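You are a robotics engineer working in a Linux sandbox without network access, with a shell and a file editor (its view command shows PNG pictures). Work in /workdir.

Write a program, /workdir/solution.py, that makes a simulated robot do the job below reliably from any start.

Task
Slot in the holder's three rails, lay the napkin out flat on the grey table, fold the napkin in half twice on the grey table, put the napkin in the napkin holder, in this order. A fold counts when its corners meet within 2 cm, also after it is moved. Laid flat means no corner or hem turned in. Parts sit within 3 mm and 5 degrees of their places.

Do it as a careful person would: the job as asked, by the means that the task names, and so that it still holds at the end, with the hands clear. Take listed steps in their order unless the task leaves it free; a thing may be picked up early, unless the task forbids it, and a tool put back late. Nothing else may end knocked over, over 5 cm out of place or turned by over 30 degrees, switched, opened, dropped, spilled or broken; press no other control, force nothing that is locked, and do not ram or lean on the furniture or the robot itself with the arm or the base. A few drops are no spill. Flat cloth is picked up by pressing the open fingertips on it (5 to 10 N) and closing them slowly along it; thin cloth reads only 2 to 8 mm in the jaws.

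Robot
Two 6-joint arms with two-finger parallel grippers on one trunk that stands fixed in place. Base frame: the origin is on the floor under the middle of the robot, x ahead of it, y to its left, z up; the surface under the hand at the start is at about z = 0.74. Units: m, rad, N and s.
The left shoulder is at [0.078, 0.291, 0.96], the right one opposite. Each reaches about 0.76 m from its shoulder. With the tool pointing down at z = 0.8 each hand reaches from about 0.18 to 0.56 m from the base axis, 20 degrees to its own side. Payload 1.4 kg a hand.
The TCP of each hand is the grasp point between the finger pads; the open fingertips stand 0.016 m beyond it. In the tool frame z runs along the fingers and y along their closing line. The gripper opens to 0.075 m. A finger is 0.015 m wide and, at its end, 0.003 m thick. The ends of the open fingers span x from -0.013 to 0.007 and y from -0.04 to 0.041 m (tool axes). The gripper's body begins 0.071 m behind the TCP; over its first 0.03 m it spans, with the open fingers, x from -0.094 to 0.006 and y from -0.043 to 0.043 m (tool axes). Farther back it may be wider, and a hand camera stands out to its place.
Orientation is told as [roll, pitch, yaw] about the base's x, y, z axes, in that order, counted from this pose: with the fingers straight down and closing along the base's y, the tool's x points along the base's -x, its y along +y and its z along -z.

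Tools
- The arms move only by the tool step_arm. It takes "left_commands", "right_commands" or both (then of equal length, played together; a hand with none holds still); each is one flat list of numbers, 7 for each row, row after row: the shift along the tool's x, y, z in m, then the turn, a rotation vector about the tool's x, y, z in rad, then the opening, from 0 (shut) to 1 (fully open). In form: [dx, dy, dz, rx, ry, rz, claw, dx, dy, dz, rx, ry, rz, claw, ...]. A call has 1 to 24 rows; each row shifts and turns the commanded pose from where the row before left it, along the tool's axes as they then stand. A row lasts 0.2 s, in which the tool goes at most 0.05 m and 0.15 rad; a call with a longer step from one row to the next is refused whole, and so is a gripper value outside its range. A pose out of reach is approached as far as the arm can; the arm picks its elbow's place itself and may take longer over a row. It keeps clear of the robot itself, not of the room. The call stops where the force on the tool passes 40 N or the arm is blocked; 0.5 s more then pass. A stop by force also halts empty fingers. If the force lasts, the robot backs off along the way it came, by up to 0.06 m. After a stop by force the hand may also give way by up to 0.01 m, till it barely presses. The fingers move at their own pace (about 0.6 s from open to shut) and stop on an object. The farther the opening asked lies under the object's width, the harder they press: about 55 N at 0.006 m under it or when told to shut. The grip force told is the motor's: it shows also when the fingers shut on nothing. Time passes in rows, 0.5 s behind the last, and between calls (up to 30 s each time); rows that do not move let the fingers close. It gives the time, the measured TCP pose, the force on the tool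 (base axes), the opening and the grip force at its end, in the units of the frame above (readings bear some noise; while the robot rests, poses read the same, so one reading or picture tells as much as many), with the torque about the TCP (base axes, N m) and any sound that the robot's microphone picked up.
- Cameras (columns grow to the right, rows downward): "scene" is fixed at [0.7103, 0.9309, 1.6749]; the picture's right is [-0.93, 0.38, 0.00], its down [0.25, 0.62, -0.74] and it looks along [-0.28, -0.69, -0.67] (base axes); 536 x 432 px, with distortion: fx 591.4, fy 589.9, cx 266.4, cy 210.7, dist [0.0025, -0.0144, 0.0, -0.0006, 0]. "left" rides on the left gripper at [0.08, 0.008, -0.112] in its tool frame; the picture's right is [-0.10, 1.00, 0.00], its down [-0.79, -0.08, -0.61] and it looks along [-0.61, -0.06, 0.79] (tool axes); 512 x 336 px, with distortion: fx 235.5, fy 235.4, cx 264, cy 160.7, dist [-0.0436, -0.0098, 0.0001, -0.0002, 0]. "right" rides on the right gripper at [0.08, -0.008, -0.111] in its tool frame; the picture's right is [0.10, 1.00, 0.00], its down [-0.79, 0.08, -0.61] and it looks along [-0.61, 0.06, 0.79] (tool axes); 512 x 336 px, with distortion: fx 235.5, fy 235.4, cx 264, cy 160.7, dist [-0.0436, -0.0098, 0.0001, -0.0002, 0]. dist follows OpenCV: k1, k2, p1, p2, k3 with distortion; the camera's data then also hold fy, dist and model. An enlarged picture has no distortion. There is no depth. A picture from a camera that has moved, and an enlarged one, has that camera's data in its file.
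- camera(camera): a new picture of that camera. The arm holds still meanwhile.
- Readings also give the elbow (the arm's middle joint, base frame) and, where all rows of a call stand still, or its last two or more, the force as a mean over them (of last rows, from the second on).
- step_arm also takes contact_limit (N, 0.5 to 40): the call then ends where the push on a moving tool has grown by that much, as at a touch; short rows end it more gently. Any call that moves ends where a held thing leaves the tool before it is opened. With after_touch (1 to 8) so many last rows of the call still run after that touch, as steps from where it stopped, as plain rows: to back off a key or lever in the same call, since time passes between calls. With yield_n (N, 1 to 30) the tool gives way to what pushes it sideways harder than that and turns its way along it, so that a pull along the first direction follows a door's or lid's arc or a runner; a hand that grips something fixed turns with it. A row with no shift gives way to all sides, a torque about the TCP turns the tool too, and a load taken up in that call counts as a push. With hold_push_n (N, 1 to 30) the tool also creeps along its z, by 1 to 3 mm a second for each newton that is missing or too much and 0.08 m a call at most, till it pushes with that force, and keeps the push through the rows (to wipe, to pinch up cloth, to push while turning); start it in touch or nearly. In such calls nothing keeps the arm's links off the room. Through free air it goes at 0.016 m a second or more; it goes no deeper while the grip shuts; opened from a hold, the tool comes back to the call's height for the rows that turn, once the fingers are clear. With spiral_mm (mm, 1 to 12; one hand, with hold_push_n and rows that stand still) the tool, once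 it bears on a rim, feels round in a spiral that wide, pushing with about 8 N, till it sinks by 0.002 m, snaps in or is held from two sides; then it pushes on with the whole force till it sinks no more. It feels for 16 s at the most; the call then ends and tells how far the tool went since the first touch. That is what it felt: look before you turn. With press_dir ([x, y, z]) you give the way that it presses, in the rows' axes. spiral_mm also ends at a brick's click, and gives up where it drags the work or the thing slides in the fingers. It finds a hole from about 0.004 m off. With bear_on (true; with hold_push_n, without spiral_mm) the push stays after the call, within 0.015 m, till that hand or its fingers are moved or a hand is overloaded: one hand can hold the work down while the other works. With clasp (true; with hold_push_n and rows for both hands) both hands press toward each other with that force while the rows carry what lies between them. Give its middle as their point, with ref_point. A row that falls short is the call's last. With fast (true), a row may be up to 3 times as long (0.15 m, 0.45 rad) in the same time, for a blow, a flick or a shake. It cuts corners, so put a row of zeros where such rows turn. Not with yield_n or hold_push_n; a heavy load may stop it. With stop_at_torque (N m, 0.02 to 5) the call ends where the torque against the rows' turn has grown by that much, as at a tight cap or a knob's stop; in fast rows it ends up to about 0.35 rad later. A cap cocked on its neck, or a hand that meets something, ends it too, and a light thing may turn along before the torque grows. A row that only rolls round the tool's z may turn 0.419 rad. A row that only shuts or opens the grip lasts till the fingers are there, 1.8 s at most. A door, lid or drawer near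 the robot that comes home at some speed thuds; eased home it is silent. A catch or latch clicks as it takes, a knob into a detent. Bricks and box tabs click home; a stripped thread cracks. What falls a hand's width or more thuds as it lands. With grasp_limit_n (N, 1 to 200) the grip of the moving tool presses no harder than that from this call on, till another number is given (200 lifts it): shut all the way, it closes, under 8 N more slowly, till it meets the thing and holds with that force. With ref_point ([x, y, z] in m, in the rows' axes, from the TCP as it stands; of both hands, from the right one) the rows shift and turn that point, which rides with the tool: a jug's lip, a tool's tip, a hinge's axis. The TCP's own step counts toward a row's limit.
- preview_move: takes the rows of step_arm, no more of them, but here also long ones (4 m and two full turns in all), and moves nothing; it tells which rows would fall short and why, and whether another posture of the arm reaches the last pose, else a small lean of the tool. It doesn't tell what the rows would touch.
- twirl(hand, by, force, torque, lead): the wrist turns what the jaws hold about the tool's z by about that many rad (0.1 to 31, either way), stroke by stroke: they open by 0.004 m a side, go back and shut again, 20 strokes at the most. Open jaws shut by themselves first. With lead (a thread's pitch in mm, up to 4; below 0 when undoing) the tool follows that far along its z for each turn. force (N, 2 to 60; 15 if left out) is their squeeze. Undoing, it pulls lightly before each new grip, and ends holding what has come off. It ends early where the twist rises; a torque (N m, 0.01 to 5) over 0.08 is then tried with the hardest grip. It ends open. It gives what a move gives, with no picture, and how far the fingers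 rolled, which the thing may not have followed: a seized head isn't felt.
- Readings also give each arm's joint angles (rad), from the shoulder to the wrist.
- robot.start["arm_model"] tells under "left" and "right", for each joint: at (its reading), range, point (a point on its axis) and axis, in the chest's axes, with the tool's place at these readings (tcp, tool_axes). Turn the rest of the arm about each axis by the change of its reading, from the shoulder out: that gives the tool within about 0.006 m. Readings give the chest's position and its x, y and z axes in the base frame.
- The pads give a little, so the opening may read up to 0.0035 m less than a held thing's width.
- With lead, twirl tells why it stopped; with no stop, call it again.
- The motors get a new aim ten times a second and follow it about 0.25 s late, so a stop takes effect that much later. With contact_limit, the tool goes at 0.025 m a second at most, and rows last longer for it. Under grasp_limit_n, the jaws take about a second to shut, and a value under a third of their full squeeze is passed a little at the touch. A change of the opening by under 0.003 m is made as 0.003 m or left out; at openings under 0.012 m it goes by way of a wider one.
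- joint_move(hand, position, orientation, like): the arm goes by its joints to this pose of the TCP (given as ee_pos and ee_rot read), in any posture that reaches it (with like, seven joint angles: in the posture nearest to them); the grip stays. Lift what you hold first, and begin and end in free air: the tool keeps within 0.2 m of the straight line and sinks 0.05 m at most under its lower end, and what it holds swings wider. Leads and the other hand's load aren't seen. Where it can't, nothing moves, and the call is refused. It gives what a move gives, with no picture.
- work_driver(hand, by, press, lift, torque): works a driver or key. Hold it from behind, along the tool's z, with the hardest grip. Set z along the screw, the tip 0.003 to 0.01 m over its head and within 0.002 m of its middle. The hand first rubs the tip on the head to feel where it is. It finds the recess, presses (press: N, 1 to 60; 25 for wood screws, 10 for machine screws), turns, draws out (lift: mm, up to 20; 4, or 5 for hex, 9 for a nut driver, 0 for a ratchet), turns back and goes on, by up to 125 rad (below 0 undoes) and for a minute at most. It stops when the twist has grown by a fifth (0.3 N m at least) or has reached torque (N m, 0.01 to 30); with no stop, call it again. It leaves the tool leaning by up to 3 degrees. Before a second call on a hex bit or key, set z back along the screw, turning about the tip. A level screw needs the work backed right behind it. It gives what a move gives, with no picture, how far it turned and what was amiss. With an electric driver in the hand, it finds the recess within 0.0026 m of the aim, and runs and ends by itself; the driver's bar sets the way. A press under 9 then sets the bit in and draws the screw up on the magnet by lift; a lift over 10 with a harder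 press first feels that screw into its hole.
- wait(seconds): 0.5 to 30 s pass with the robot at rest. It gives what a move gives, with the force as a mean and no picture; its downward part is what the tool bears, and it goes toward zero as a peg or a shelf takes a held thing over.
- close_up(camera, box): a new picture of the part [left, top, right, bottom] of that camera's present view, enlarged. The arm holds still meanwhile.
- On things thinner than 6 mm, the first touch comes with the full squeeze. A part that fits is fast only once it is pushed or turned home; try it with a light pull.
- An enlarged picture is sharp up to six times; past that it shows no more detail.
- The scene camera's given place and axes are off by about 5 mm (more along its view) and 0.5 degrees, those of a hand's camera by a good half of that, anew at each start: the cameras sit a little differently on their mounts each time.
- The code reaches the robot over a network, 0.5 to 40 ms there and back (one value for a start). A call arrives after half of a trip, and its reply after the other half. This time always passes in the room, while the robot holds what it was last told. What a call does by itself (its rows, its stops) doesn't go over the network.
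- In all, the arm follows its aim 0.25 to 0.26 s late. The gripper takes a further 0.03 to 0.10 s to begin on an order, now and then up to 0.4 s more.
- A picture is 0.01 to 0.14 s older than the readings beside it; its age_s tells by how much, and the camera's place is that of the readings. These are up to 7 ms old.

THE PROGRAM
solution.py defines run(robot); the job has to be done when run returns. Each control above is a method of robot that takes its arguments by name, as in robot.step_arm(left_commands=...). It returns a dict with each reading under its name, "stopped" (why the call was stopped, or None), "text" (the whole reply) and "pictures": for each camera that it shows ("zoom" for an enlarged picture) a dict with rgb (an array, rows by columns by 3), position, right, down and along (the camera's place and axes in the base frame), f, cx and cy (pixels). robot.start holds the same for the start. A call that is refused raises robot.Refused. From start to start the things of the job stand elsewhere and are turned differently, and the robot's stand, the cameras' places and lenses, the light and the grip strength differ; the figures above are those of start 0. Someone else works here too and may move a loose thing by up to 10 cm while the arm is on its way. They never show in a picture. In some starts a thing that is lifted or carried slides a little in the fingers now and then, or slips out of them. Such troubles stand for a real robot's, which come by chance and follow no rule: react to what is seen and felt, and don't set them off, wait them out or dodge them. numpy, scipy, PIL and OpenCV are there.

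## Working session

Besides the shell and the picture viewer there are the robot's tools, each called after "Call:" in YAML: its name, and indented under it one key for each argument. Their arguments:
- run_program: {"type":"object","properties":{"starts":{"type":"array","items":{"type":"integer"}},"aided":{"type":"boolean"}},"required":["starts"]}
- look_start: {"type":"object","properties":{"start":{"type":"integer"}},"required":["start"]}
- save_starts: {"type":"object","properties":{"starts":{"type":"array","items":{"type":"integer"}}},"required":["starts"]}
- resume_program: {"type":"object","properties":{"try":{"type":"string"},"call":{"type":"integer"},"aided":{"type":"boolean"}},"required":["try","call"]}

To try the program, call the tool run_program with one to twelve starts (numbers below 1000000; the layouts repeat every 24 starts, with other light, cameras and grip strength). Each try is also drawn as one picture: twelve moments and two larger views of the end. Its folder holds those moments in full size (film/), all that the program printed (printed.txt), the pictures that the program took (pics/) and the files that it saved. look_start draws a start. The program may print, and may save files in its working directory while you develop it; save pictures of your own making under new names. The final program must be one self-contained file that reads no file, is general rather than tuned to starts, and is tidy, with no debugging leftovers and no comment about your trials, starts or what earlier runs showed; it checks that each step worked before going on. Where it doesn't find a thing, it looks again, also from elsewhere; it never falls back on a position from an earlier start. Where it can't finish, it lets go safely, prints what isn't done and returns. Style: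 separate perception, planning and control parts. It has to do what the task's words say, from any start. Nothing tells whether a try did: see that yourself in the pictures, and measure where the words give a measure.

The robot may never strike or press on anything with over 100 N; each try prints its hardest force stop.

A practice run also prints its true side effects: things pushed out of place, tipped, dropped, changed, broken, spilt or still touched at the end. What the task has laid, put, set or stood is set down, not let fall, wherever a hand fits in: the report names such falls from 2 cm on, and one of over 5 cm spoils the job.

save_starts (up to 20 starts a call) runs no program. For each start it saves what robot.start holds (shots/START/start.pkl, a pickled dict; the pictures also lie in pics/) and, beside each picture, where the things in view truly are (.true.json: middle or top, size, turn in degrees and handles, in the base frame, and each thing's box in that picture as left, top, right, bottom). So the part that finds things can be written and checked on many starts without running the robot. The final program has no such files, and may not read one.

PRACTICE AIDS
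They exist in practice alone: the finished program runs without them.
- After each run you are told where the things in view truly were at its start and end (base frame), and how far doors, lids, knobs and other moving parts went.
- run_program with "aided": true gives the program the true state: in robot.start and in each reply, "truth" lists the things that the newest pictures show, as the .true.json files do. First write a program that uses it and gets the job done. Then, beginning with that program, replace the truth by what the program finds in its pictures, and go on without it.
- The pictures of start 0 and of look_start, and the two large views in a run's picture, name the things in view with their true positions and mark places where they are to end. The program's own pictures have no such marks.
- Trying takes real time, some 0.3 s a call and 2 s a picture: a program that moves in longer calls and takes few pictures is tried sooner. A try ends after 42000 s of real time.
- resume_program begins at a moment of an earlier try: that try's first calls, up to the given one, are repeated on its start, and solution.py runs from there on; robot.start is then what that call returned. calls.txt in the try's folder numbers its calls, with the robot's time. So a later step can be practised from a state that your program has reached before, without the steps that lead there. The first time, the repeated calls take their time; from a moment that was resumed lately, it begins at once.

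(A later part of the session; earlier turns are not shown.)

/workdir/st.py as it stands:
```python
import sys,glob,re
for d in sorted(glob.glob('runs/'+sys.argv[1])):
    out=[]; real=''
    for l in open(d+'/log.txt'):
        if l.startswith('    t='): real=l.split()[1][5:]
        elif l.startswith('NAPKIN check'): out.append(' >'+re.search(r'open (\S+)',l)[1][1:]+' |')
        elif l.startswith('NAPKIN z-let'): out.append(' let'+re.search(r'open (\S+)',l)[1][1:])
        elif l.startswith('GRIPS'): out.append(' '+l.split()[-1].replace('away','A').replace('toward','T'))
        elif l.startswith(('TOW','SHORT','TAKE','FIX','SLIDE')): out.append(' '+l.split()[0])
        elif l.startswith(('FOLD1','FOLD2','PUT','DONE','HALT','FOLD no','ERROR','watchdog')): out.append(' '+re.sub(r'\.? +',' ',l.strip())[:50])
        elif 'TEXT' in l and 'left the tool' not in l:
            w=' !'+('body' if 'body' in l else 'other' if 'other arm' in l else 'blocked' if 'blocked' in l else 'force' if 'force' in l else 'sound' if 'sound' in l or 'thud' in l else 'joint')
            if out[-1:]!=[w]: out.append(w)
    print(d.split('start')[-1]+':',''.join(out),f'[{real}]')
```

Call:
run_program:
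  starts: [112,113,114,115,116,117,118,119,120,121,122,123]
  aided: true

```text
start 112: the program ran to its end; ended at 887 s after 632 calls; force stops 0; side effects: none; picture: runs/061_start112/film.png
truly, at the start (base frame, m): rhinestone rail middle [0.233, 0.21, 0.752], turned -84.0 degrees; rhinestone rail middle [0.288, 0.223, 0.752], turned -90.0 degrees; rhinestone rail middle [0.325, 0.177, 0.752], turned -93.0 degrees; napkin middle [0.432, -0.159, 0.753], its own corners [[0.449, -0.101, 0.741], [0.521, -0.107, 0.751], [0.525, -0.273, 0.741], [0.31, -0.131, 0.741]], 36% lying open; grey table top [0.545, -0.07, 0.74], turned -90.0 degrees; napkin holder top [0.49, 0.205, 0.748], turned -90.0 degrees; napkin holder middle [0.49, 0.205, 0.766], turned -90.0 degrees; little drawer middle [0.294, 0.455, 0.755], turned -90.0 degrees; little drawer middle [0.449, 0.415, 0.755], turned -90.0 degrees
truly, at the end (base frame, m): rhinestone rail middle [0.491, 0.091, 0.76], turned 0.0 degrees; rhinestone rail middle [0.49, 0.32, 0.76], turned 0.0 degrees; rhinestone rail middle [0.605, 0.206, 0.76], turned -90.0 degrees; napkin middle [0.415, -0.134, 0.742], its own corners [[0.472, 0.038, 0.741], [0.478, -0.294, 0.742], [0.268, -0.303, 0.741], [0.273, 0.021, 0.752]], 78% lying open; grey table top [0.545, -0.07, 0.74], turned -90.0 degrees; napkin holder top [0.49, 0.205, 0.748], turned -90.0 degrees; napkin holder middle [0.49, 0.205, 0.766], turned -90.0 degrees; red tape gun middle [0.399, -0.576, 0.769], turned 10.0 degrees; little drawer middle [0.449, 0.415, 0.755], turned -90.0 degrees; little drawer middle [0.294, 0.455, 0.755], turned -90.0 degrees
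truly, parts that move: brown carton left bottom flap turns from 90 (shut) to 0 (open) degrees: 0 at the start, 0 to 0 on the way, 0 at the end; brown carton left wall turns from 90 (shut) to 0 (open) degrees: 2 at the start, 2 to 2 on the way, 2 at the end; brown carton front bottom flap turns from 90 (shut) to 0 (open) degrees: 0 at the start, 0 to 0 on the way, 0 at the end; brown carton left top flap turns from 90 (shut) to 0 (open) degrees: 0 at the start, 0 to 0 on the way, 0 at the end

start 113: the program ran to its end; ended at 900 s after 612 calls; force stops 0; side effects: napkin is still touched; picture: runs/061_start113/film.png
truly, at the start (base frame, m): rhinestone rail middle [0.241, 0.255, 0.752], turned -90.0 degrees; rhinestone rail middle [0.327, 0.306, 0.752], turned -88.0 degrees; rhinestone rail middle [0.209, 0.189, 0.752], turned -92.0 degrees; napkin middle [0.368, -0.181, 0.756], its own corners [[0.387, -0.126, 0.741], [0.464, -0.155, 0.742], [0.461, -0.286, 0.741], [0.244, -0.162, 0.741]], 35% lying open; grey table top [0.545, -0.02, 0.74], turned -90.0 degrees; napkin holder top [0.49, 0.255, 0.748], turned -90.0 degrees; napkin holder middle [0.49, 0.255, 0.766], turned -90.0 degrees; little drawer middle [0.449, 0.465, 0.755], turned -90.0 degrees; little drawer middle [0.294, 0.505, 0.755], turned -90.0 degrees
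truly, at the end (base frame, m): rhinestone rail middle [0.488, 0.37, 0.76], turned 0.0 degrees; rhinestone rail middle [0.605, 0.256, 0.76], turned -90.0 degrees; rhinestone rail middle [0.489, 0.141, 0.76], turned 0.0 degrees; napkin middle [0.404, -0.121, 0.743], its own corners [[0.329, 0.041, 0.75], [0.329, -0.284, 0.75], [0.504, -0.294, 0.74], [0.518, 0.029, 0.74]], 69% lying open; grey table top [0.545, -0.02, 0.74], turned -90.0 degrees; napkin holder top [0.49, 0.256, 0.748], turned -90.0 degrees; napkin holder middle [0.49, 0.256, 0.766], turned -90.0 degrees; red tape gun middle [0.399, -0.526, 0.769], turned 10.0 degrees; brown carton left top flap middle [0.483, -0.715, 0.748], turned to 0.0 degrees (shut 90.0, open 0.0); little drawer middle [0.449, 0.465, 0.755], turned -90.0 degrees; brown carton left wall middle [0.395, -0.715, 0.748], turned to 2.0 degrees (shut 90.0, open 0.0)
truly, parts that move: brown carton left bottom flap turns from 90 (shut) to 0 (open) degrees: 0 at the start, 0 to 0 on the way, 0 at the end; brown carton left wall turns from 90 (shut) to 0 (open) degrees: 2 at the start, 2 to 2 on the way, 2 at the end; brown carton front bottom flap turns from 90 (shut) to 0 (open) degrees: 0 at the start, 0 to 0 on the way, 0 at the end; brown carton left top flap turns from 90 (shut) to 0 (open) degrees: 0 at the start, 0 to 0 on the way, 0 at the end; brown carton front top flap turns from 90 (shut) to 0 (open) degrees: 0 at the start, 0 to 0 on the way, 0 at the end

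start 114: the program ran to its end; ended at 915 s after 604 calls; force stops 1, the hardest at 40 N; side effects: napkin is still touched; picture: runs/061_start114/film.png
truly, at the start (base frame, m): rhinestone rail middle [0.264, 0.147, 0.752], turned 85.0 degrees; rhinestone rail middle [0.327, 0.24, 0.752], turned 79.0 degrees; rhinestone rail middle [0.381, 0.214, 0.752], turned -87.0 degrees; napkin middle [0.458, -0.144, 0.755], its own corners [[0.508, -0.11, 0.741], [0.546, -0.179, 0.751], [0.445, -0.303, 0.741], [0.383, -0.041, 0.741]], 37% lying open; grey table top [0.595, -0.07, 0.74], turned -90.0 degrees; napkin holder top [0.54, 0.205, 0.748], turned -90.0 degrees; napkin holder middle [0.54, 0.205, 0.766], turned -90.0 degrees; little drawer middle [0.344, 0.455, 0.755], turned -90.0 degrees; little drawer middle [0.499, 0.415, 0.755], turned -90.0 degrees; little drawer middle [0.344, 0.58, 0.755], turned -90.0 degrees; chest top middle [0.505, 0.558, 0.755], turned -90.0 degrees
truly, at the end (base frame, m): rhinestone rail middle [0.539, 0.091, 0.76], turned -180.0 degrees; rhinestone rail middle [0.538, 0.321, 0.76], turned -180.0 degrees; rhinestone rail middle [0.654, 0.206, 0.76], turned -90.0 degrees; napkin middle [0.421, -0.118, 0.744], its own corners [[0.327, 0.047, 0.74], [0.501, 0.033, 0.761], [0.471, -0.289, 0.741], [0.325, -0.281, 0.74]], 65% lying open; grey table top [0.595, -0.07, 0.74], turned -90.0 degrees; napkin holder top [0.54, 0.206, 0.748], turned -90.0 degrees; napkin holder middle [0.54, 0.206, 0.766], turned -90.0 degrees; red tape gun middle [0.449, -0.576, 0.769], turned 10.0 degrees; little drawer middle [0.499, 0.415, 0.755], turned -90.0 degrees; little drawer middle [0.344, 0.455, 0.755], turned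 -90.0 degrees
truly, parts that move: brown carton left wall turns from 90 (shut) to 0 (open) degrees: 2 at the start, 2 to 2 on the way, 2 at the end; brown carton left bottom flap turns from 90 (shut) to 0 (open) degrees: 0 at the start, 0 to 0 on the way, 0 at the end; brown carton front bottom flap turns from 90 (shut) to 0 (open) degrees: 0 at the start, 0 to 0 on the way, 0 at the end

start 115: the program ran to its end; ended at 916 s after 611 calls; force stops 0; side effects: napkin is still touched; picture: runs/061_start115/film.png
truly, at the start (base frame, m): rhinestone rail middle [0.218, 0.221, 0.752], turned -90.0 degrees; rhinestone rail middle [0.263, 0.183, 0.752], turned -82.0 degrees; rhinestone rail middle [0.334, 0.199, 0.752], turned -92.0 degrees; napkin middle [0.451, -0.138, 0.757], its own corners [[0.485, -0.12, 0.741], [0.543, -0.17, 0.75], [0.474, -0.262, 0.741], [0.365, -0.045, 0.741]], 33% lying open; grey table top [0.545, -0.07, 0.74], turned -90.0 degrees; napkin holder top [0.49, 0.205, 0.748], turned -90.0 degrees; napkin holder middle [0.49, 0.205, 0.766], turned -90.0 degrees; little drawer middle [0.449, 0.415, 0.755], turned -90.0 degrees; little drawer middle [0.294, 0.455, 0.755], turned -90.0 degrees; chest top middle [0.455, 0.558, 0.755], turned -90.0 degrees; little drawer middle [0.294, 0.58, 0.755], turned -90.0 degrees
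truly, at the end (base frame, m): rhinestone rail middle [0.489, 0.091, 0.76], turned 0.0 degrees; rhinestone rail middle [0.488, 0.321, 0.76], turned 0.0 degrees; rhinestone rail middle [0.604, 0.206, 0.76], turned -90.0 degrees; napkin middle [0.407, -0.141, 0.745], its own corners [[0.502, 0.035, 0.753], [0.511, -0.277, 0.741], [0.277, -0.324, 0.741], [0.24, 0.005, 0.754]], 78% lying open; grey table top [0.545, -0.07, 0.74], turned -90.0 degrees; napkin holder middle [0.49, 0.205, 0.766], turned -90.0 degrees; red tape gun middle [0.399, -0.576, 0.769], turned 10.0 degrees; little drawer middle [0.449, 0.415, 0.755], turned -90.0 degrees
truly, parts that move: brown carton left top flap turns from 90 (shut) to 0 (open) degrees: 0 at the start, 0 to 0 on the way, 0 at the end; brown carton left bottom flap turns from 90 (shut) to 0 (open) degrees: 0 at the start, 0 to 0 on the way, 0 at the end; brown carton left wall turns from 90 (shut) to 0 (open) degrees: 2 at the start, 2 to 2 on the way, 2 at the end; brown carton front bottom flap turns from 90 (shut) to 0 (open) degrees: 0 at the start, 0 to 0 on the way, 0 at the end

start 116: the program ran to its end; ended at 885 s after 576 calls; force stops 0; side effects: napkin is still touched; picture: runs/061_start116/film.png
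truly, at the start (base frame, m): rhinestone rail middle [0.284, 0.218, 0.752], turned -99.0 degrees; rhinestone rail middle [0.335, 0.21, 0.752], turned -90.0 degrees; rhinestone rail middle [0.379, 0.223, 0.752], turned -84.0 degrees; napkin middle [0.494, -0.183, 0.758], its own corners [[0.523, -0.132, 0.741], [0.594, -0.175, 0.741], [0.49, -0.309, 0.741], [0.362, -0.108, 0.741]], 35% lying open; grey table top [0.595, -0.07, 0.74], turned -90.0 degrees; napkin holder top [0.54, 0.205, 0.748], turned -90.0 degrees; napkin holder middle [0.54, 0.205, 0.766], turned -90.0 degrees; little drawer middle [0.344, 0.455, 0.755], turned -90.0 degrees; little drawer middle [0.499, 0.415, 0.755], turned -90.0 degrees
truly, at the end (base frame, m): rhinestone rail middle [0.539, 0.091, 0.76], turned 0.0 degrees; rhinestone rail middle [0.539, 0.321, 0.76], turned 0.0 degrees; rhinestone rail middle [0.655, 0.207, 0.76], turned -90.0 degrees; napkin middle [0.513, -0.105, 0.754], its own corners [[0.469, -0.093, 0.745], [0.524, -0.19, 0.741], [0.518, -0.252, 0.74], [0.512, -0.024, 0.74]], 19% lying open; grey table top [0.595, -0.07, 0.74], turned -90.0 degrees; napkin holder top [0.54, 0.206, 0.748], turned -90.0 degrees; napkin holder middle [0.54, 0.206, 0.766], turned -90.0 degrees; red tape gun middle [0.449, -0.576, 0.769], turned 10.0 degrees; little drawer middle [0.499, 0.415, 0.755], turned -90.0 degrees
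truly, parts that move: brown carton left bottom flap turns from 90 (shut) to 0 (open) degrees: 0 at the start, 0 to 0 on the way, 0 at the end; brown carton left wall turns from 90 (shut) to 0 (open) degrees: 2 at the start, 2 to 2 on the way, 2 at the end; brown carton front bottom flap turns from 90 (shut) to 0 (open) degrees: 0 at the start, 0 to 0 on the way, 0 at the end; brown carton left top flap turns from 90 (shut) to 0 (open) degrees: 0 at the start, 0 to 0 on the way, 0 at the end

start 117: the program ran to its end; ended at 1103 s after 726 calls; force stops 0; side effects: napkin is still touched; picture: runs/061_start117/film.png
truly, at the start (base frame, m): rhinestone rail middle [0.302, 0.084, 0.752], turned 91.0 degrees; rhinestone rail middle [0.333, 0.155, 0.752], turned -90.0 degrees; rhinestone rail middle [0.378, 0.103, 0.752], turned 93.0 degrees; napkin middle [0.406, -0.194, 0.757], its own corners [[0.448, -0.162, 0.741], [0.479, -0.184, 0.766], [0.408, -0.353, 0.741], [0.323, -0.108, 0.741]], 34% lying open; grey table top [0.595, -0.12, 0.74], turned -90.0 degrees; napkin holder top [0.54, 0.155, 0.748], turned -90.0 degrees; napkin holder middle [0.54, 0.155, 0.766], turned -90.0 degrees; little drawer middle [0.344, 0.405, 0.755], turned -90.0 degrees; little drawer middle [0.499, 0.365, 0.755], turned -90.0 degrees
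truly, at the end (base frame, m): rhinestone rail middle [0.654, 0.157, 0.76], turned 90.0 degrees; rhinestone rail middle [0.537, 0.271, 0.76], turned 0.0 degrees; rhinestone rail middle [0.54, 0.041, 0.76], turned -180.0 degrees; napkin middle [0.349, -0.139, 0.75], its own corners [[0.378, -0.029, 0.754], [0.287, -0.246, 0.751], [0.304, -0.204, 0.763], [0.243, 0.002, 0.741]], 34% lying open; grey table top [0.595, -0.12, 0.74], turned -90.0 degrees; napkin holder top [0.538, 0.156, 0.748], turned -90.0 degrees; little drawer middle [0.344, 0.405, 0.755], turned -90.0 degrees; little drawer middle [0.344, 0.53, 0.755], turned -90.0 degrees; little drawer middle [0.499, 0.365, 0.755], turned -90.0 degrees; napkin holder middle [0.538, 0.156, 0.766], turned -90.0 degrees; chest top middle [0.505, 0.508, 0.755], turned -90.0 degrees; chest base middle [0.495, 0.68, 0.812], turned -90.0 degrees; pearl cap middle [0.305, 0.78, 0.753], turned -90.0 degrees; pearl cap middle [0.355, 0.78, 0.753], turned -90.0 degrees; grooved post middle [0.425, 0.805, 0.807], turned -90.0 degrees
truly, parts that move: brown carton left top flap turns from 90 (shut) to 0 (open) degrees: 0 at the start, 0 to 0 on the way, 0 at the end; brown carton left wall turns from 90 (shut) to 0 (open) degrees: 2 at the start, 2 to 2 on the way, 2 at the end

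start 118: the program ran to its end; ended at 928 s after 623 calls; force stops 0; side effects: napkin is still touched; picture: runs/061_start118/film.png
truly, at the start (base frame, m): rhinestone rail middle [0.232, 0.258, 0.752], turned -93.0 degrees; rhinestone rail middle [0.279, 0.201, 0.752], turned -90.0 degrees; rhinestone rail middle [0.326, 0.16, 0.752], turned 98.0 degrees; napkin middle [0.462, -0.172, 0.758], its own corners [[0.507, -0.142, 0.741], [0.479, -0.206, 0.78], [0.496, -0.281, 0.741], [0.364, -0.087, 0.742]], 31% lying open; grey table top [0.545, -0.07, 0.74], turned -90.0 degrees; napkin holder top [0.49, 0.205, 0.748], turned -90.0 degrees; napkin holder middle [0.49, 0.205, 0.766], turned -90.0 degrees; little drawer middle [0.449, 0.415, 0.755], turned -90.0 degrees; little drawer middle [0.294, 0.455, 0.755], turned -90.0 degrees; little drawer middle [0.294, 0.58, 0.755], turned -90.0 degrees; chest top middle [0.455, 0.558, 0.755], turned -90.0 degrees
truly, at the end (base frame, m): rhinestone rail middle [0.491, 0.091, 0.76], turned 0.0 degrees; rhinestone rail middle [0.489, 0.321, 0.76], turned 0.0 degrees; rhinestone rail middle [0.605, 0.207, 0.76], turned 90.0 degrees; napkin middle [0.271, -0.121, 0.95], its own corners [[0.274, -0.28, 0.784], [0.271, 0.048, 0.809], [0.276, 0.04, 1.023], [0.285, -0.29, 1.04]], 11% lying open; grey table top [0.545, -0.07, 0.74], turned -90.0 degrees; napkin holder top [0.49, 0.206, 0.748], turned -90.0 degrees; napkin holder middle [0.49, 0.206, 0.766], turned -90.0 degrees; red tape gun middle [0.399, -0.576, 0.769], turned 10.0 degrees
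truly, parts that move: brown carton left wall turns from 90 (shut) to 0 (open) degrees: 2 at the start, 2 to 2 on the way, 2 at the end; brown carton left top flap turns from 90 (shut) to 0 (open) degrees: 0 at the start, 0 to 0 on the way, 0 at the end; brown carton left bottom flap turns from 90 (shut) to 0 (open) degrees: 0 at the start, 0 to 0 on the way, 0 at the end; brown carton front bottom flap turns from 90 (shut) to 0 (open) degrees: 0 at the start, 0 to 0 on the way, 0 at the end

start 119: the program ran to its end; ended at 925 s after 609 calls; force stops 0; side effects: none; picture: runs/061_start119/film.png
truly, at the start (base frame, m): rhinestone rail middle [0.249, 0.177, 0.752], turned 86.0 degrees; rhinestone rail middle [0.288, 0.175, 0.752], turned -91.0 degrees; rhinestone rail middle [0.325, 0.145, 0.752], turned -92.0 degrees; napkin middle [0.444, -0.238, 0.757], its own corners [[0.471, -0.167, 0.746], [0.529, -0.221, 0.77], [0.49, -0.312, 0.741], [0.33, -0.221, 0.741]], 31% lying open; grey table top [0.545, -0.12, 0.74], turned -90.0 degrees; napkin holder top [0.49, 0.155, 0.748], turned -90.0 degrees; napkin holder middle [0.49, 0.155, 0.766], turned -90.0 degrees; little drawer middle [0.449, 0.365, 0.755], turned -90.0 degrees; little drawer middle [0.294, 0.405, 0.755], turned -90.0 degrees
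truly, at the end (base frame, m): rhinestone rail middle [0.489, 0.041, 0.76], turned -180.0 degrees; rhinestone rail middle [0.487, 0.271, 0.76], turned 0.0 degrees; rhinestone rail middle [0.604, 0.157, 0.76], turned -90.0 degrees; napkin middle [0.402, -0.181, 0.746], its own corners [[0.254, -0.064, 0.743], [0.533, -0.014, 0.741], [0.551, -0.34, 0.741], [0.317, -0.325, 0.754]], 73% lying open; grey table top [0.545, -0.12, 0.74], turned -90.0 degrees; napkin holder top [0.489, 0.156, 0.748], turned -90.0 degrees; napkin holder middle [0.489, 0.156, 0.766], turned -90.0 degrees; red tape gun middle [0.399, -0.626, 0.769], turned 10.0 degrees
truly, parts that move: brown carton left top flap turns from 90 (shut) to 0 (open) degrees: 0 at the start, 0 to 0 on the way, 0 at the end; brown carton left wall turns from 90 (shut) to 0 (open) degrees: 2 at the start, 2 to 2 on the way, 2 at the end; brown carton left bottom flap turns from 90 (shut) to 0 (open) degrees: 0 at the start, 0 to 0 on the way, 0 at the end

start 120: the program ran to its end; ended at 885 s after 572 calls; force stops 0; side effects: napkin is still touched; picture: runs/061_start120/film.png
truly, at the start (base frame, m): rhinestone rail middle [0.286, 0.281, 0.752], turned -99.0 degrees; rhinestone rail middle [0.338, 0.252, 0.752], turned 87.0 degrees; rhinestone rail middle [0.372, 0.257, 0.752], turned -89.0 degrees; napkin middle [0.458, -0.136, 0.755], its own corners [[0.472, -0.083, 0.741], [0.554, -0.101, 0.756], [0.523, -0.224, 0.741], [0.333, -0.131, 0.741]], 37% lying open; grey table top [0.595, -0.02, 0.74], turned -90.0 degrees; napkin holder top [0.54, 0.255, 0.748], turned -90.0 degrees; napkin holder middle [0.54, 0.255, 0.766], turned -90.0 degrees; little drawer middle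 [0.344, 0.505, 0.755], turned -90.0 degrees; little drawer middle [0.499, 0.465, 0.755], turned -90.0 degrees; little drawer middle [0.344, 0.63, 0.755], turned -90.0 degrees
truly, at the end (base frame, m): rhinestone rail middle [0.539, 0.141, 0.76], turned -180.0 degrees; rhinestone rail middle [0.537, 0.371, 0.76], turned -180.0 degrees; rhinestone rail middle [0.653, 0.257, 0.76], turned -90.0 degrees; napkin middle [0.42, -0.121, 0.743], its own corners [[0.587, -0.284, 0.742], [0.251, -0.285, 0.74], [0.335, 0.033, 0.741], [0.57, 0.049, 0.741]], 88% lying open; grey table top [0.595, -0.02, 0.74], turned -90.0 degrees; napkin holder top [0.539, 0.256, 0.748], turned -90.0 degrees; red tape gun middle [0.449, -0.526, 0.769], turned 10.0 degrees; napkin holder middle [0.539, 0.256, 0.766], turned -90.0 degrees; brown carton left bottom flap middle [0.358, -0.715, 0.748], turned to 0.0 degrees (shut 90.0, open 0.0)
truly, parts that move: brown carton left bottom flap turns from 90 (shut) to 0 (open) degrees: 0 at the start, 0 to 0 on the way, 0 at the end; brown carton left wall turns from 90 (shut) to 0 (open) degrees: 2 at the start, 2 to 2 on the way, 2 at the end; brown carton left top flap turns from 90 (shut) to 0 (open) degrees: 0 at the start, 0 to 0 on the way, 0 at the end; brown carton front bottom flap turns from 90 (shut) to 0 (open) degrees: 0 at the start, 0 to 0 on the way, 0 at the end; brown carton front top flap turns from 90 (shut) to 0 (open) degrees: 0 at the start, 0 to 0 on the way, 0 at the end

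start 121: the program ran to its end; ended at 920 s after 607 calls; force stops 0; side effects: napkin is still touched; picture: runs/061_start121/film.png
truly, at the start (base frame, m): rhinestone rail middle [0.287, 0.23, 0.752], turned -85.0 degrees; rhinestone rail middle [0.336, 0.361, 0.752], turned -96.0 degrees; rhinestone rail middle [0.384, 0.341, 0.752], turned -88.0 degrees; napkin middle [0.424, -0.054, 0.756], its own corners [[0.466, -0.03, 0.741], [0.476, -0.049, 0.758], [0.451, -0.188, 0.741], [0.314, -0.009, 0.741]], 33% lying open; grey table top [0.595, 0.03, 0.74], turned -90.0 degrees; napkin holder top [0.54, 0.305, 0.748], turned -90.0 degrees; napkin holder middle [0.54, 0.305, 0.766], turned -90.0 degrees; little drawer middle [0.499, 0.515, 0.755], turned -90.0 degrees; little drawer middle [0.344, 0.555, 0.755], turned -90.0 degrees
truly, at the end (base frame, m): rhinestone rail middle [0.655, 0.306, 0.76], turned -90.0 degrees; rhinestone rail middle [0.539, 0.19, 0.76], turned -180.0 degrees; rhinestone rail middle [0.538, 0.42, 0.76], turned -180.0 degrees; napkin middle [0.397, -0.117, 0.752], its own corners [[0.465, 0.035, 0.768], [0.267, 0.061, 0.741], [0.234, -0.266, 0.737], [0.475, -0.296, 0.764]], 72% lying open; grey table top [0.595, 0.03, 0.74], turned -90.0 degrees; napkin holder top [0.54, 0.305, 0.748], turned -90.0 degrees; red tape gun middle [0.449, -0.476, 0.769], turned 10.0 degrees; napkin holder middle [0.54, 0.305, 0.766], turned -90.0 degrees
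truly, parts that move: brown carton left bottom flap turns from 90 (shut) to 0 (open) degrees: 0 at the start, 0 to 0 on the way, 0 at the end; brown carton left wall turns from 90 (shut) to 0 (open) degrees: 2 at the start, 2 to 2 on the way, 2 at the end; brown carton left top flap turns from 90 (shut) to 0 (open) degrees: 0 at the start, 0 to 0 on the way, 0 at the end; brown carton front bottom flap turns from 90 (shut) to 0 (open) degrees: 0 at the start, 0 to 0 on the way, 0 at the end

start 122: the program ran to its end; ended at 951 s after 652 calls; force stops 0; side effects: none; picture: runs/061_start122/film.png
truly, at the start (base frame, m): rhinestone rail middle [0.293, 0.263, 0.752], turned -86.0 degrees; rhinestone rail middle [0.34, 0.225, 0.752], turned -86.0 degrees; rhinestone rail middle [0.379, 0.228, 0.752], turned -91.0 degrees; napkin middle [0.462, -0.142, 0.756], its own corners [[0.494, -0.1, 0.741], [0.538, -0.131, 0.757], [0.489, -0.286, 0.741], [0.357, -0.078, 0.741]], 32% lying open; grey table top [0.595, -0.07, 0.74], turned -90.0 degrees; napkin holder top [0.54, 0.205, 0.748], turned -90.0 degrees; napkin holder middle [0.54, 0.205, 0.766], turned -90.0 degrees; little drawer middle [0.499, 0.415, 0.755], turned -90.0 degrees; little drawer middle [0.344, 0.455, 0.755], turned -90.0 degrees; little drawer middle [0.344, 0.58, 0.755], turned -90.0 degrees; chest top middle [0.505, 0.558, 0.755], turned -90.0 degrees
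truly, at the end (base frame, m): rhinestone rail middle [0.538, 0.091, 0.76], turned 0.0 degrees; rhinestone rail middle [0.539, 0.321, 0.76], turned 0.0 degrees; rhinestone rail middle [0.655, 0.206, 0.76], turned -90.0 degrees; napkin middle [0.438, -0.092, 0.749], its own corners [[0.462, -0.237, 0.747], [0.496, -0.032, 0.746], [0.396, -0.026, 0.741], [0.463, -0.225, 0.743]], 25% lying open; grey table top [0.595, -0.07, 0.74], turned -90.0 degrees; napkin holder top [0.539, 0.206, 0.748], turned -90.0 degrees; napkin holder middle [0.539, 0.206, 0.766], turned -90.0 degrees; red tape gun middle [0.449, -0.576, 0.769], turned 10.0 degrees; little drawer middle [0.499, 0.415, 0.755], turned -90.0 degrees
truly, parts that move: brown carton left wall turns from 90 (shut) to 0 (open) degrees: 2 at the start, 2 to 2 on the way, 2 at the end; brown carton left bottom flap turns from 90 (shut) to 0 (open) degrees: 0 at the start, 0 to 0 on the way, 0 at the end; brown carton front bottom flap turns from 90 (shut) to 0 (open) degrees: 0 at the start, 0 to 0 on the way, 0 at the end

start 123: the program ran to its end; ended at 881 s after 555 calls; force stops 0; side effects: napkin is still touched; picture: runs/061_start123/film.png
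truly, at the start (base frame, m): rhinestone rail middle [0.255, 0.262, 0.752], turned -94.0 degrees; rhinestone rail middle [0.207, 0.322, 0.752], turned 90.0 degrees; rhinestone rail middle [0.297, 0.345, 0.752], turned 89.0 degrees; napkin middle [0.425, -0.049, 0.754], its own corners [[0.468, -0.017, 0.741], [0.518, -0.084, 0.741], [0.45, -0.183, 0.741], [0.315, 0.034, 0.741]], 36% lying open; grey table top [0.545, 0.03, 0.74], turned -90.0 degrees; napkin holder top [0.49, 0.305, 0.748], turned -90.0 degrees; napkin holder middle [0.49, 0.305, 0.766], turned -90.0 degrees; little drawer middle [0.294, 0.555, 0.755], turned -90.0 degrees; little drawer middle [0.449, 0.515, 0.755], turned -90.0 degrees
truly, at the end (base frame, m): rhinestone rail middle [0.489, 0.42, 0.76], turned 0.0 degrees; rhinestone rail middle [0.489, 0.191, 0.76], turned 0.0 degrees; rhinestone rail middle [0.605, 0.307, 0.76], turned -90.0 degrees; napkin middle [0.47, -0.12, 0.751], its own corners [[0.424, -0.177, 0.741], [0.423, -0.162, 0.762], [0.378, -0.239, 0.74], [0.448, -0.148, 0.74]], 28% lying open; grey table top [0.545, 0.03, 0.74], turned -90.0 degrees; napkin holder top [0.49, 0.305, 0.748], turned -90.0 degrees; little drawer middle [0.294, 0.555, 0.755], turned -90.0 degrees; little drawer middle [0.449, 0.515, 0.755], turned -90.0 degrees; red tape gun middle [0.399, -0.476, 0.769], turned 10.0 degrees; napkin holder middle [0.49, 0.305, 0.766], turned -90.0 degrees
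truly, parts that move: brown carton left bottom flap turns from 90 (shut) to 0 (open) degrees: 0 at the start, 0 to 0 on the way, 0 at the end; brown carton left wall turns from 90 (shut) to 0 (open) degrees: 2 at the start, 2 to 2 on the way, 2 at the end; brown carton front bottom flap turns from 90 (shut) to 0 (open) degrees: 0 at the start, 0 to 0 on the way, 0 at the end; brown carton left top flap turns from 90 (shut) to 0 (open) degrees: 0 at the start, 0 to 0 on the way, 0 at the end; brown carton front top flap turns from 90 (shut) to 0 (open) degrees: 0 at the start, 0 to 0 on the way, 0 at the end
```

```bash
cd /workdir && python st.py '061_start*'; echo; python st.py '050_start*'
```

```text
112:  >.36 | T*:32 FIX >.69 | Tf:01 >.8 | A:32 FIX >.83 | Af*:01 >.8 | T:32 FIX >.93 | Tf*:01 >.79 | A:32 FIX >.84 | Af*:01 >.81 | T:32 >.82 | Tf*:01 >.82 | A:32 FIX >.97 | Af*:01 >.79 | T:32 FIX >.88 | Tf*:01 >.81 | A:32 FIX >.87 | Af*:01 >.78 | T*:32 watchdog [1798]
113:  >.35 | T*:32 !other FIX >.75 | Tf*:01 >.77 | A*:32 FIX >.93 | Af*:01 >.8 | T*:32 FIX >.99 | Tf*:01 >.81 | A*:32 FIX >.93 | Af*:01 >.8 | T*:32 FIX >.92 | Tf*:01 >.78 | A:32 FIX >.89 | Af*:01 >.79 | T*:32 FIX >.94 | Tf*:01 >.83 | A*:32 watchdog [1798]
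114:  >.37 | T*:32 FIX >.77 | Tf*:01 >.79 | A:32 FIX >.99 | >.52 | FOLD1 xy gaps [ 2 5 330 332 335 336.] !force >.29 | FOLD2 xy gaps [ 23 23 62 79 82 100.] >.29 | A*:-0 >.46 | Af*:-1 >.49 | Tn*:03 >.5 | Tf*:-2 >.39 | SLIDE >.43 | An:12 TOW >.33 | T*:-d >.44 | Tfn:b2 >.71 | A*:03 FIX >.89 | Af:12 >.78 | T*:03 watchdog [1797]
115:  >.33 | A*:-2 >.37 | Af*:32 >.67 | T:01 >.77 | Tf*:32 >.78 | A*:01 FIX >.88 | Af*:32 >.79 | T*:01 >.79 | Tf*:32 >.83 | A:0b >.88 | Af*:32 >.8 | T*:0b >.85 | Tf*:32 >.75 | A*:01 FIX >.87 | Af*:32 >.84 | T*:01 FIX >.96 | Tf*:32 >.78 | A:01 watchdog [1797]
116:  >.35 | A*:3c >.53 | Af*:01 >.72 | T*:32 FIX >.95 | Tf*:01 >.78 | A*:32 FIX >.98 | >.51 | FOLD1 xy gaps [ 4 5 330 330 334 335.] >.26 | FOLD2 xy gaps [ 4 14 18 58 68 73.] >.26 | SLIDE >.26 | A*:-0 >.24 | Afn*:-- >.34 | SLIDE >.35 | SLIDE >.35 | A:d2 >.33 | Afn*:-- >.24 | T:d- watchdog [1795]
117:  >.34 | A*:32 >.73 | Af*:01 >.84 | T*:32 FIX >.99 | !joint !blocked !joint >.31 | FOLD1 xy gaps [ 26 119 308 308 316 325.] >.31 | SLIDE >.3 | SLIDE >.31 | T:32 >.28 | SLIDE >.28 | Tfn:01 >.49 | A*:31 >.46 | Afn:0b TAKE >.46 | Af:01 >.4 | Tn:3b TAKE >.4 | SLIDE >.41 | SLIDE >.4 | T:3- !other !joint >.3 | SLIDE watchdog [1798]
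118:  >.31 | T*:32 >.9 | Tf*:01 >.82 | A*:32 FIX >.92 | Af*:01 >.78 | T*:32 FIX >.99 | >.51 | FOLD1 xy gaps [ 6 14 333 334 338 338.] >.31 | FOLD2 xy gaps [ 7 32 37 39 66 69.] >.31 | A*:-0 FIX >.32 | SLIDE >.34 | Tfn*:20 >.66 | A*:c3 FIX >.67 | Af:10 >.69 | T*:23 >.83 | Tf*:10 >.78 | A*:23 watchdog [1798]
119:  >.31 | T:dc TAKE >.31 | SLIDE >.37 | A:b2 >.44 | Af:d- >.52 | T:a2 TOW >.31 | An:-2 TAKE >.31 | A:0- FIX >.38 | SLIDE >.39 | SLIDE >.39 | Afn:1c >.7 | T:0d >.76 | Tf*:12 >.79 | A:-3 FIX >.84 | Af:12 >.68 | T:03 FIX >.78 | Tf:12 >.81 | A*:03 >.84 | Af:12 >.76 | T:03 >.73 | watchdog [1800]
120:  >.37 | T:a2 >.3 | Tf:3- >.27 | An:d0 >.34 | SLIDE >.36 | SLIDE >.37 | Af*:c0 >.32 | SLIDE >.33 | SLIDE >.34 | Tn:cb >.46 | Tf:d0 >.77 | A:21 >.88 | Af*:30 >.76 | T:21 FIX >.85 | Tf*:30 >.75 | A*:21 FIX >.89 | Af*:30 >.79 | T*:21 FIX watchdog [1799]
121:  >.33 | A*:a2 >.22 | SLIDE >.23 | SLIDE >.25 | Afn*:12 TAKE >.25 | Af*:12 >.27 | Tn:02 TAKE >.27 | SLIDE >.27 | SLIDE >.28 | T:d TOW >.24 | Tn*:0c >.36 | Tf:1 TOW >.24 | A:03 >.22 | Afn*:02 >.6 | T:1c >.79 | Tf:03 >.79 | A*:12 FIX >.89 | Af*:03 >.79 | T*:12 FIX >.89 | Tf*:03 >.83 | A*:12 FIX >.95 | Af*:03 watchdog [1796]
122:  >.32 | T*:32 FIX >.91 | Tf*:01 >.79 | A*:32 FIX >.88 | Af*:01 >.74 | T*:32 FIX >.9 | Tf*:01 >.8 | A*:32 FIX >.86 | Af*:01 >.78 | T*:32 FIX >.98 | Tf*:01 >.8 | A*:32 FIX >.96 | >.51 | FOLD1 xy gaps [ 9 24 324 330 332 339.] >.28 | FOLD2 xy gaps [18 25 44 48 69 86.] >.28 | A*:-0 >.21 | SLIDE >.25 | Tfn:10 watchdog [1798]
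123:  >.36 | T*:32 FIX >.82 | Tf*:01 >.8 | A*:32 FIX >.97 | >.51 | FOLD1 xy gaps [ 3 4 333 335 336 339.] >.26 | FOLD2 xy gaps [ 6 9 12 30 34 40.] >.26 | A*:-2 >.22 | Afn*:-- >.14 | SLIDE >.15 | SLIDE >.16 | A:-d >.11 | SLIDE >.14 | SLIDE >.14 | Tfn:-- >.22 | SLIDE >.23 | A*:-3 >.27 | SLIDE >.29 | Afn*:c- >.28 | T:2 watchdog [1795]

100:  >.3 | T*:a- >.32 | Tf*:12 >.8 | A*:03 let.97 FIX >.98 | >.52 | FOLD1 xy gaps [ 14 27 318 332 334 348.] >.52 | T*:-- let.4 FIX >.43 | Tf*:02 >.52 | A:1c >.57 | Af:03 >.42 | T:3c >.35 | Tf:30 >.63 | T*:30 >.64 | Tf:-b >.6 | A*:30 let.75 FIX >.75 | Af:21 >.82 | T*:30 let.9 FIX >.96 | >.48 | FOLD1 xy gaps [ 23 68 308 322 327 345.] >.48 | watchdog [1798]
101:  >.3 | T:d2 >.57 | Tf:01 >.77 | A*:32 let.95 FIX >.98 | >.52 | FOLD1 xy gaps [ 5 5 326 330 331 335.] >.27 | FOLD2 xy gaps [ 4 10 12 15 16 26.] >.24 | PUT xy gaps [11 15 15 54 54 64.] DONE False [669]
102:  >.32 | T*:32 >.72 | Tf*:0b >.6 | A:03 !other >.83 | Af*:12 >.8 | T*:03 >.87 | Tf:12 >.79 | A:-3 let.72 FIX >.74 | Af*:12 >.82 | T*:03 let.84 FIX >.87 | Tf*:12 >.76 | A:-3 let.74 FIX >.76 | Af:12 >.77 | T*:03 let.71 FIX >.77 | Tf:b2 >.8 | A:-3 let.76 FIX >.79 | Af:12 >.78 | T*:03 let.85 FIX >.9 | Tf*:12 >.77 | A:-3 let.77 FIX watchdog [1799]
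103:  >.34 | T*:3c let.89 FIX >.95 | Tf*:01 >.81 | A*:32 let.89 FIX >.91 | Af*:01 >.86 | T*:32 let.88 FIX >.93 | Tf*:01 >.74 | A*:32 let.8 FIX >.83 | Af*:01 >.74 | T*:3c let.82 FIX >.82 | Tf*:01 >.81 | A*:32 let.88 FIX >.89 | Tf:0 TOW >.41 | T:0- >.63 | Tf:dc >.71 | A:01 let.86 FIX >.95 | Af*:32 >.79 | T*:01 let.83 FIX >.85 | Tf*:32 >.78 | A*:01 watchdog [1799]
104:  >.33 | T:3- >.5 | Af*:32 >.75 | T*:01 let.9 FIX >.96 | >.51 | FOLD1 xy gaps [ 3 5 328 329 330 332.] >.28 | FOLD2 xy gaps [14 22 26 37 46 59.] >.28 | T*:-- TOW >.18 | T:- TOW >.24 | T:- TOW >.36 | T:-c >.43 | Tf*:3- >.26 | T*:32 >.18 | Tf:3 TOW >.19 | T:d TOW >.32 | T:1 TOW >.29 | A:3- >.37 | Af*:3a >.31 | T:1 TAKE >.31 | T:- TOW >.32 | T:db watchdog [1799]
105:  >.35 | T:0- TAKE >.35 | T:0- TAKE >.35 | T:3 TOW >.32 | A:ad >.43 | Af:01 >.84 | T*:32 let.85 FIX >.86 | Tf*:01 >.8 | A*:32 let.9 FIX >.96 | Af*:01 >.85 | T*:32 let.92 FIX >.97 | >.52 | FOLD1 xy gaps [ 4 7 330 330 333 334.] >.28 | FOLD2 xy gaps [21 34 39 42 68 80.] >.28 | T*:-- >.28 | Tf*:-0 >.22 | A:cd >.22 | Tf:cd >.21 | A:20 >.19 | Tf:a TOW watchdog [1796]
106:  !body >.33 | T:-- >.41 | Tf*:a2 >.4 | A:a3 >.49 | Tf:-3 >.33 | T:ad >.29 | Tf:-2 TAKE >.29 | Tf:a TOW >.24 | T:2 TOW >.29 | T*:03 >.6 | Tf*:12 >.81 | A:-3 let.65 FIX >.66 | Af:-2 >.69 | T:03 >.83 | Tf*:12 >.77 | A:-3 let.74 FIX >.77 | Af:12 >.79 | T*:03 let.94 FIX >.98 | watchdog [1790]
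107:  >.27 | A*:ac >.35 | Af:3c >.4 | T*:0- >.53 | Tf*:3c >.54 | A*:0- >.64 | Af:3- >.61 | T*:0b >.67 | Tf*:3- >.58 | A*:0b >.6 | Af*:3- >.64 | T*:0b >.76 | Tf*:3- >.65 | A*:0b >.76 | Af*:3c >.66 | T:0b >.77 | Tf:32 >.69 | A:01 let.88 FIX >.95 | Af*:32 >.85 | T*:01 watchdog [1798]
108:  >.31 | A:b2 TAKE >.31 | T:a- >.36 | Tf*:02 >.39 | A:1- >.52 | Af*:0- >.49 | T*:12 >.66 | Tf:0- >.74 | T*:0d let.63 FIX >.63 | Tf*:12 >.81 | A:03 let.86 FIX >.88 | Af*:12 >.82 | T*:0d >.92 | Tf*:12 >.86 | A*:03 let.84 FIX >.85 | Af*:12 >.84 | T*:03 >.89 | Tf*:12 >.72 | A*:03 let.82 FIX >.89 | Af*:12 >.83 | T*:03 watchdog [1791]
109:  >.33 | T:2 TOW >.38 | A:ac let.46 FIX >.51 | Af:-3 >.39 | T:a2 >.42 | Tf:-3 >.31 | T:0 TOW >.24 | T:3 TOW >.21 | T:a TOW >.25 | T:b TOW >.18 | T:2 TOW >.27 | A:03 let.29 FIX >.3 | Tf:- TOW >.3 | T:d- >.24 | Tf:- TOW >.19 | T:- TOW >.15 | T:a TOW >.26 | A:2- >.24 | Af:cd watchdog [1787]
110:  >.32 | T:3c >.56 | Tf:0b >.54 | A*:3- >.62 | Af*:01 >.36 | T:a3 >.58 | Af:d2 !other >.69 | T:01 >.73 | Tf*:32 >.82 | A*:01 let.92 FIX >.96 | Af*:32 >.8 | T*:01 >.84 | Tf*:32 >.84 | A*:01 let.94 FIX >.96 | >.52 | FOLD1 xy gaps [ 15 28 320 335 336 350.] >.52 | T*:-- let.36 FIX >.4 | Tf*:02 >.43 | A*:a2 let.49 FIX >.59 | Af:01 >.8 | watchdog [1800]
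111:  >.3 | T*:ac >.49 | Tf:ab >.56 | A*:32 >.85 | Af:01 >.81 | T*:32 let.84 FIX >.86 | Tf:-b >.61 | A:d2 >.79 | Af:01 >.82 | T:32 let.81 FIX >.84 | Tf:01 >.75 | A:d2 >.86 | Tf*:d2 >.63 | A:01 let.82 FIX >.84 | Af:32 TOW >.3 | A:db >.38 | Tf:3b TAKE >.38 | Tf*:d- watchdog [1799]
```

```bash
cd /workdir && cat fz.py && for s in 114 116 118 122 123; do echo == $s; grep -n '^FOLD\|^NAPKIN z-\|^NAPKIN check[24]\|widths\|slips\|  corner\|  over' runs/061_start$s/log.txt | grep -v z-hang | awk '/FOLD1/{p=1} p{print} /FOLD2/{exit}' | cut -c1-200; done
```

```text
# python fz.py runglobs tags cols scale : scene zooms after the flat checkpoint
from lib import *
import re
ims=[]; os.system('rm -f view/a.png')
for run in sum([sorted(glob.glob('runs/'+g)) for g in sys.argv[1].split(',')],[]):
    s=open(run+'/log.txt').read(); s=s[max(0,s.find('CHECKPOINT flat')):]
    for n,t in eval("[m for m in re.findall(r'  pic (\\d+) \\w+ (\\S+)',s) if m[1] in sys.argv[2].split(',')][%s]"%(sys.argv[5] if len(sys.argv)>5 else ':')):
        d=pickle.load(open(f'{run}/rec/{int(n):03d}.pkl','rb')); im=cv2.imdecode(d['pic']['rgb'],1); sc=float(sys.argv[4])
        im=cv2.resize(im,None,fx=sc,fy=sc,interpolation=cv2.INTER_AREA); text(im,f"{run.split('start')[-1]}:{n} {t}"); ims.append(im)
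grid(ims,'view/a.png',int(sys.argv[3])); print(len(ims))
== 114
531:FOLD1 xy gaps [  2.   5. 330. 332. 335. 336.]
535:  over left 597 [-6.7 -5.5  0. ] 0.028 [340. 168.]
538:  corner left -1 0.13 135 [-14.3   1.2   0. ]
541:  corner left 1 0.13 129 [ 2.4 -8.6  0. ]
545:  over right 450 [-5.  -0.3  0. ] 0.02 [336. 165.]
548:  corner right -1 0.13 118 [-9.   3.5  0. ]
551:  corner right 1 0.13 104 [ 1.9 -6.3  0. ]
552:FOLD {'left': [0.377, -0.116, 0.74, -0.54, 0.7], 'right': [0.483, -0.176, 0.74, -0.54, 0.2]}
563:  slips {'left': np.float64(-5.6), 'right': np.float64(1.9)}
570:  slips {'left': np.float64(-1.6), 'right': np.float64(-2.7)}
579:  widths {'left': 0.002, 'right': 0.0036} 0.074
585:NAPKIN z-unpinched open 0.46 top 0.768 [[577, -40, 741], [450, -322, 741], [449, -324, 741], [573, -48, 742]] sides [  9. 309.   2. 303.]
593:  slips {'left': np.float64(-4.3), 'right': np.float64(1.9)}
606:  slips {'left': np.float64(0.8), 'right': np.float64(-0.7)}
621:  widths {'left': 0.0017, 'right': 0.0026} 0.074
628:NAPKIN z-unpinched open 0.44 top 0.773 [[557, -31, 741], [459, -318, 741], [459, -319, 742], [555, -36, 744]] sides [  6. 303.   1. 299.]
637:  slips {'left': np.float64(1.0), 'right': np.float64(1.0)}
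652:  widths {'left': 0.0023, 'right': 0.003} 0.074
654:NAPKIN z-pinched open 0.38 top 0.783 [[537, -39, 741], [485, -294, 741], [490, -293, 742], [536, -51, 744]] sides [ 12. 260.   5. 246.]
658:NAPKIN z-lifted open 0.09 top 0.936 [[607, -118, 763], [623, -187, 790], [628, -204, 807], [618, -106, 788]] sides [ 30.  76.  25. 100.]
659:  widths [0.002, 0.003]
664:NAPKIN z-laid open 0.25 top 0.783 [[498, -138, 742], [486, -216, 741], [472, -235, 741], [484, -149, 744]] sides [18. 79. 24. 87.]
665:  widths [0.002, 0.003]
671:NAPKIN check4 open 0.29 top 0.766 [[499, -138, 742], [486, -216, 741], [473, -235, 741], [483, -154, 746]] sides [23. 79. 23. 82.]
678:FOLD2 xy gaps [ 23.  23.  62.  79.  82. 100.]
== 116
651:FOLD1 xy gaps [  4.   5. 330. 330. 334. 335.]
655:  over left 626 [-1.7 -2.1  0. ] -0.002 [341. 169.]
658:  corner left -1 0.13 132 [-8.2 -2.   0. ]
661:  corner left 1 0.13 131 [ 2.4 -0.4  0. ]
665:  over right 417 [-4.4  8.1  0. ] -0.011 [332. 162.]
668:  corner right -1 0.13 112 [-4.1 13.1  0. ]
671:  corner right 1 0.13 113 [5.2 4.6 0. ]
672:FOLD {'left': [0.378, -0.119, 0.74, -0.51, 0.7], 'right': [0.481, -0.172, 0.74, -0.51, 0.2]}
688:  slips {'left': np.float64(-3.9), 'right': np.float64(-5.7)}
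700:  slips {'left': np.float64(-1.0), 'right': np.float64(-0.7)}
709:  widths {'left': 0.0018, 'right': 0.0028} 0.074
715:NAPKIN z-unpinched open 0.47 top 0.762 [[578, -38, 741], [419, -319, 741], [417, -314, 742], [580, -41, 744]] sides [  5. 323.   5. 318.]
726:  slips {'left': np.float64(-5.4), 'right': np.float64(-3.7)}
739:  slips {'left': np.float64(4.0), 'right': np.float64(-1.0)}
748:  widths {'left': 0.0018, 'right': 0.0028} 0.074
754:NAPKIN z-unpinched open 0.44 top 0.769 [[579, -64, 741], [425, -292, 741], [418, -295, 742], [580, -69, 746]] sides [  7. 275.   8. 278.]
765:  slips {'left': np.float64(-2.0), 'right': np.float64(-6.8)}
778:  slips {'left': np.float64(-2.6), 'right': np.float64(0.7)}
793:  widths {'left': 0.0028, 'right': 0.0032} 0.074
795:NAPKIN z-pinched open 0.38 top 0.786 [[565, -98, 741], [414, -295, 741], [410, -295, 741], [563, -105, 746]] sides [  9. 248.   4. 244.]
799:NAPKIN z-lifted open 0.09 top 0.932 [[627, -159, 785], [576, -122, 741], [586, -127, 752], [631, -158, 794]] sides [10. 77. 16. 69.]
800:  widths [0.0028, 0.0032]
810:NAPKIN z-laid open 0.22 top 0.784 [[477, -209, 741], [500, -142, 741], [489, -200, 742], [474, -212, 746]] sides [ 7. 71. 59. 20.]
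811:  widths [0.0028, 0.0032]
817:NAPKIN check4 open 0.26 top 0.776 [[479, -207, 741], [500, -142, 741], [490, -199, 742], [477, -211, 747]] sides [ 7. 68. 58. 18.]
827:FOLD2 xy gaps [ 4. 14. 18. 58. 68. 73.]
== 118
688:FOLD1 xy gaps [  6.  14. 333. 334. 338. 338.]
692:  over left 593 [  5.5 -16.3   0. ] -0.032 [338. 164.]
695:  corner left -1 0.13 146 [-7.2 -7.2  0. ]
698:  corner left 1 0.13 0 [-7.2 -7.2  0. ]
702:  over right 481 [-2.9 -4.5  0. ] -0.006 [334. 161.]
705:  corner right -1 0.13 115 [-3.5  2.2  0. ]
708:  corner right 1 0.13 107 [ 4.7 -2.   0. ]
709:FOLD {'left': [0.365, -0.119, 0.74, -0.47, 0.6], 'right': [0.476, -0.166, 0.74, -0.47, 0.3]}
725:  slips {'left': np.float64(-1.1), 'right': np.float64(-0.5)}
734:  widths {'left': 0.0017, 'right': 0.0028} 0.074
740:NAPKIN z-unpinched open 0.47 top 0.77 [[565, -37, 741], [394, -306, 744], [397, -309, 742], [551, -31, 741]] sides [ 15. 319.   5. 318.]
751:  slips {'left': np.float64(-2.1), 'right': np.float64(-0.1)}
766:  widths {'left': 0.0022, 'right': 0.0039} 0.074
768:NAPKIN z-pinched open 0.4 top 0.782 [[565, -93, 741], [408, -280, 744], [411, -283, 742], [550, -60, 741]] sides [ 36. 244.   5. 263.]
772:NAPKIN z-lifted open 0.09 top 0.933 [[630, -166, 784], [580, -123, 766], [589, -122, 763], [604, -139, 763]] sides [43. 68. 10. 23.]
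773:  widths [0.0023, 0.0039]
782:NAPKIN z-laid open 0.26 top 0.784 [[476, -221, 741], [471, -150, 741], [478, -153, 741], [492, -183, 741]] sides [41. 71.  8. 33.]
783:  widths [0.0022, 0.0039]
789:NAPKIN check4 open 0.31 top 0.776 [[481, -218, 741], [471, -150, 741], [478, -152, 741], [492, -181, 741]] sides [39. 69.  7. 32.]
799:FOLD2 xy gaps [ 7. 32. 37. 39. 66. 69.]
== 122
1151:FOLD1 xy gaps [  9.  24. 324. 330. 332. 339.]
1155:  over left 634 [-11.4   6.9   0. ] -0.014 [334. 164.]
1158:  corner left -1 0.13 133 [-16.1   5.5   0. ]
1161:  corner left 1 0.13 134 [-11.3   8.8   0. ]
1165:  over right 376 [-14.2  12.4   0. ] 0.016 [331. 165.]
1168:  corner right -1 0.13 115 [-14.2  18.4   0. ]
1171:  corner right 1 0.13 121 [7.3 9.9 0. ]
1172:FOLD {'left': [0.38, -0.116, 0.74, -0.54, 0.7], 'right': [0.486, -0.168, 0.74, -0.54, 0.2]}
1188:  slips {'left': np.float64(-4.2), 'right': np.float64(-2.8)}
1201:  slips {'left': np.float64(-4.0), 'right': np.float64(-0.1)}
1210:  widths {'left': 0.0022, 'right': 0.0086} 0.074
1212:NAPKIN z-pinched open 0.41 top 0.782 [[573, -73, 741], [418, -302, 741], [426, -292, 748], [558, -52, 745]] sides [ 26. 277.  15. 274.]
1216:NAPKIN z-lifted open 0.09 top 0.927 [[592, -168, 782], [584, -98, 741], [587, -130, 751], [630, -142, 774]] sides [47. 82. 34. 50.]
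1217:  widths [0.0022, 0.0029]
1225:NAPKIN z-laid open 0.24 top 0.784 [[486, -219, 741], [474, -135, 742], [497, -176, 741], [489, -202, 743]] sides [17. 85. 47. 27.]
1226:  widths [0.0022, 0.0029]
1232:NAPKIN check4 open 0.28 top 0.77 [[490, -219, 741], [474, -135, 742], [498, -176, 741], [493, -201, 743]] sides [18. 86. 48. 26.]
1239:FOLD2 xy gaps [18. 25. 44. 48. 69. 86.]
== 123
538:FOLD1 xy gaps [  3.   4. 333. 335. 336. 339.]
542:  over left 623 [-22.7  -1.6   0. ] 0.016 [341. 165.]
545:  corner left -1 0.13 120 [-29.4   4.1   0. ]
548:  corner left 1 0.13 126 [-15.3  -2.    0. ]
552:  over right 410 [-24.6   5.5   0. ] 0.029 [336. 158.]
555:  corner right -1 0.13 111 [-28.9  11.5   0. ]
558:  corner right 1 0.13 124 [-2.9  3.5  0. ]
559:FOLD {'left': [0.379, -0.112, 0.74, -0.5, 0.7], 'right': [0.484, -0.162, 0.74, -0.5, 0.1]}
574:  slips {'left': np.float64(-4.7), 'right': np.float64(1.9)}
583:  slips {'left': np.float64(-1.8), 'right': np.float64(-2.4)}
592:  widths {'left': 0.0024, 'right': 0.0031} 0.074
594:NAPKIN z-pinched open 0.41 top 0.779 [[569, -39, 741], [463, -296, 741], [467, -293, 743], [568, -50, 742]] sides [ 11. 278.   5. 263.]
598:NAPKIN z-lifted open 0.08 top 0.935 [[609, -130, 758], [614, -168, 774], [611, -172, 777], [635, -146, 780]] sides [38. 42.  6. 36.]
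599:  widths [0.0024, 0.0031]
606:NAPKIN z-laid open 0.24 top 0.781 [[519, -181, 741], [503, -212, 741], [497, -216, 741], [507, -194, 743]] sides [18. 35.  7. 24.]
607:  widths [0.0024, 0.0031]
613:NAPKIN check4 open 0.26 top 0.774 [[513, -188, 741], [496, -217, 741], [491, -221, 741], [491, -209, 744]] sides [31. 34.  6. 12.]
620:FOLD2 xy gaps [ 6.  9. 12. 30. 34. 40.]
```

```bash
cd /workdir && python fz.py 061_start123,061_start122,061_start116 z-check,z-pinched,z-lifted,z-laid 9 0.42 0:9
```

```text
27
```

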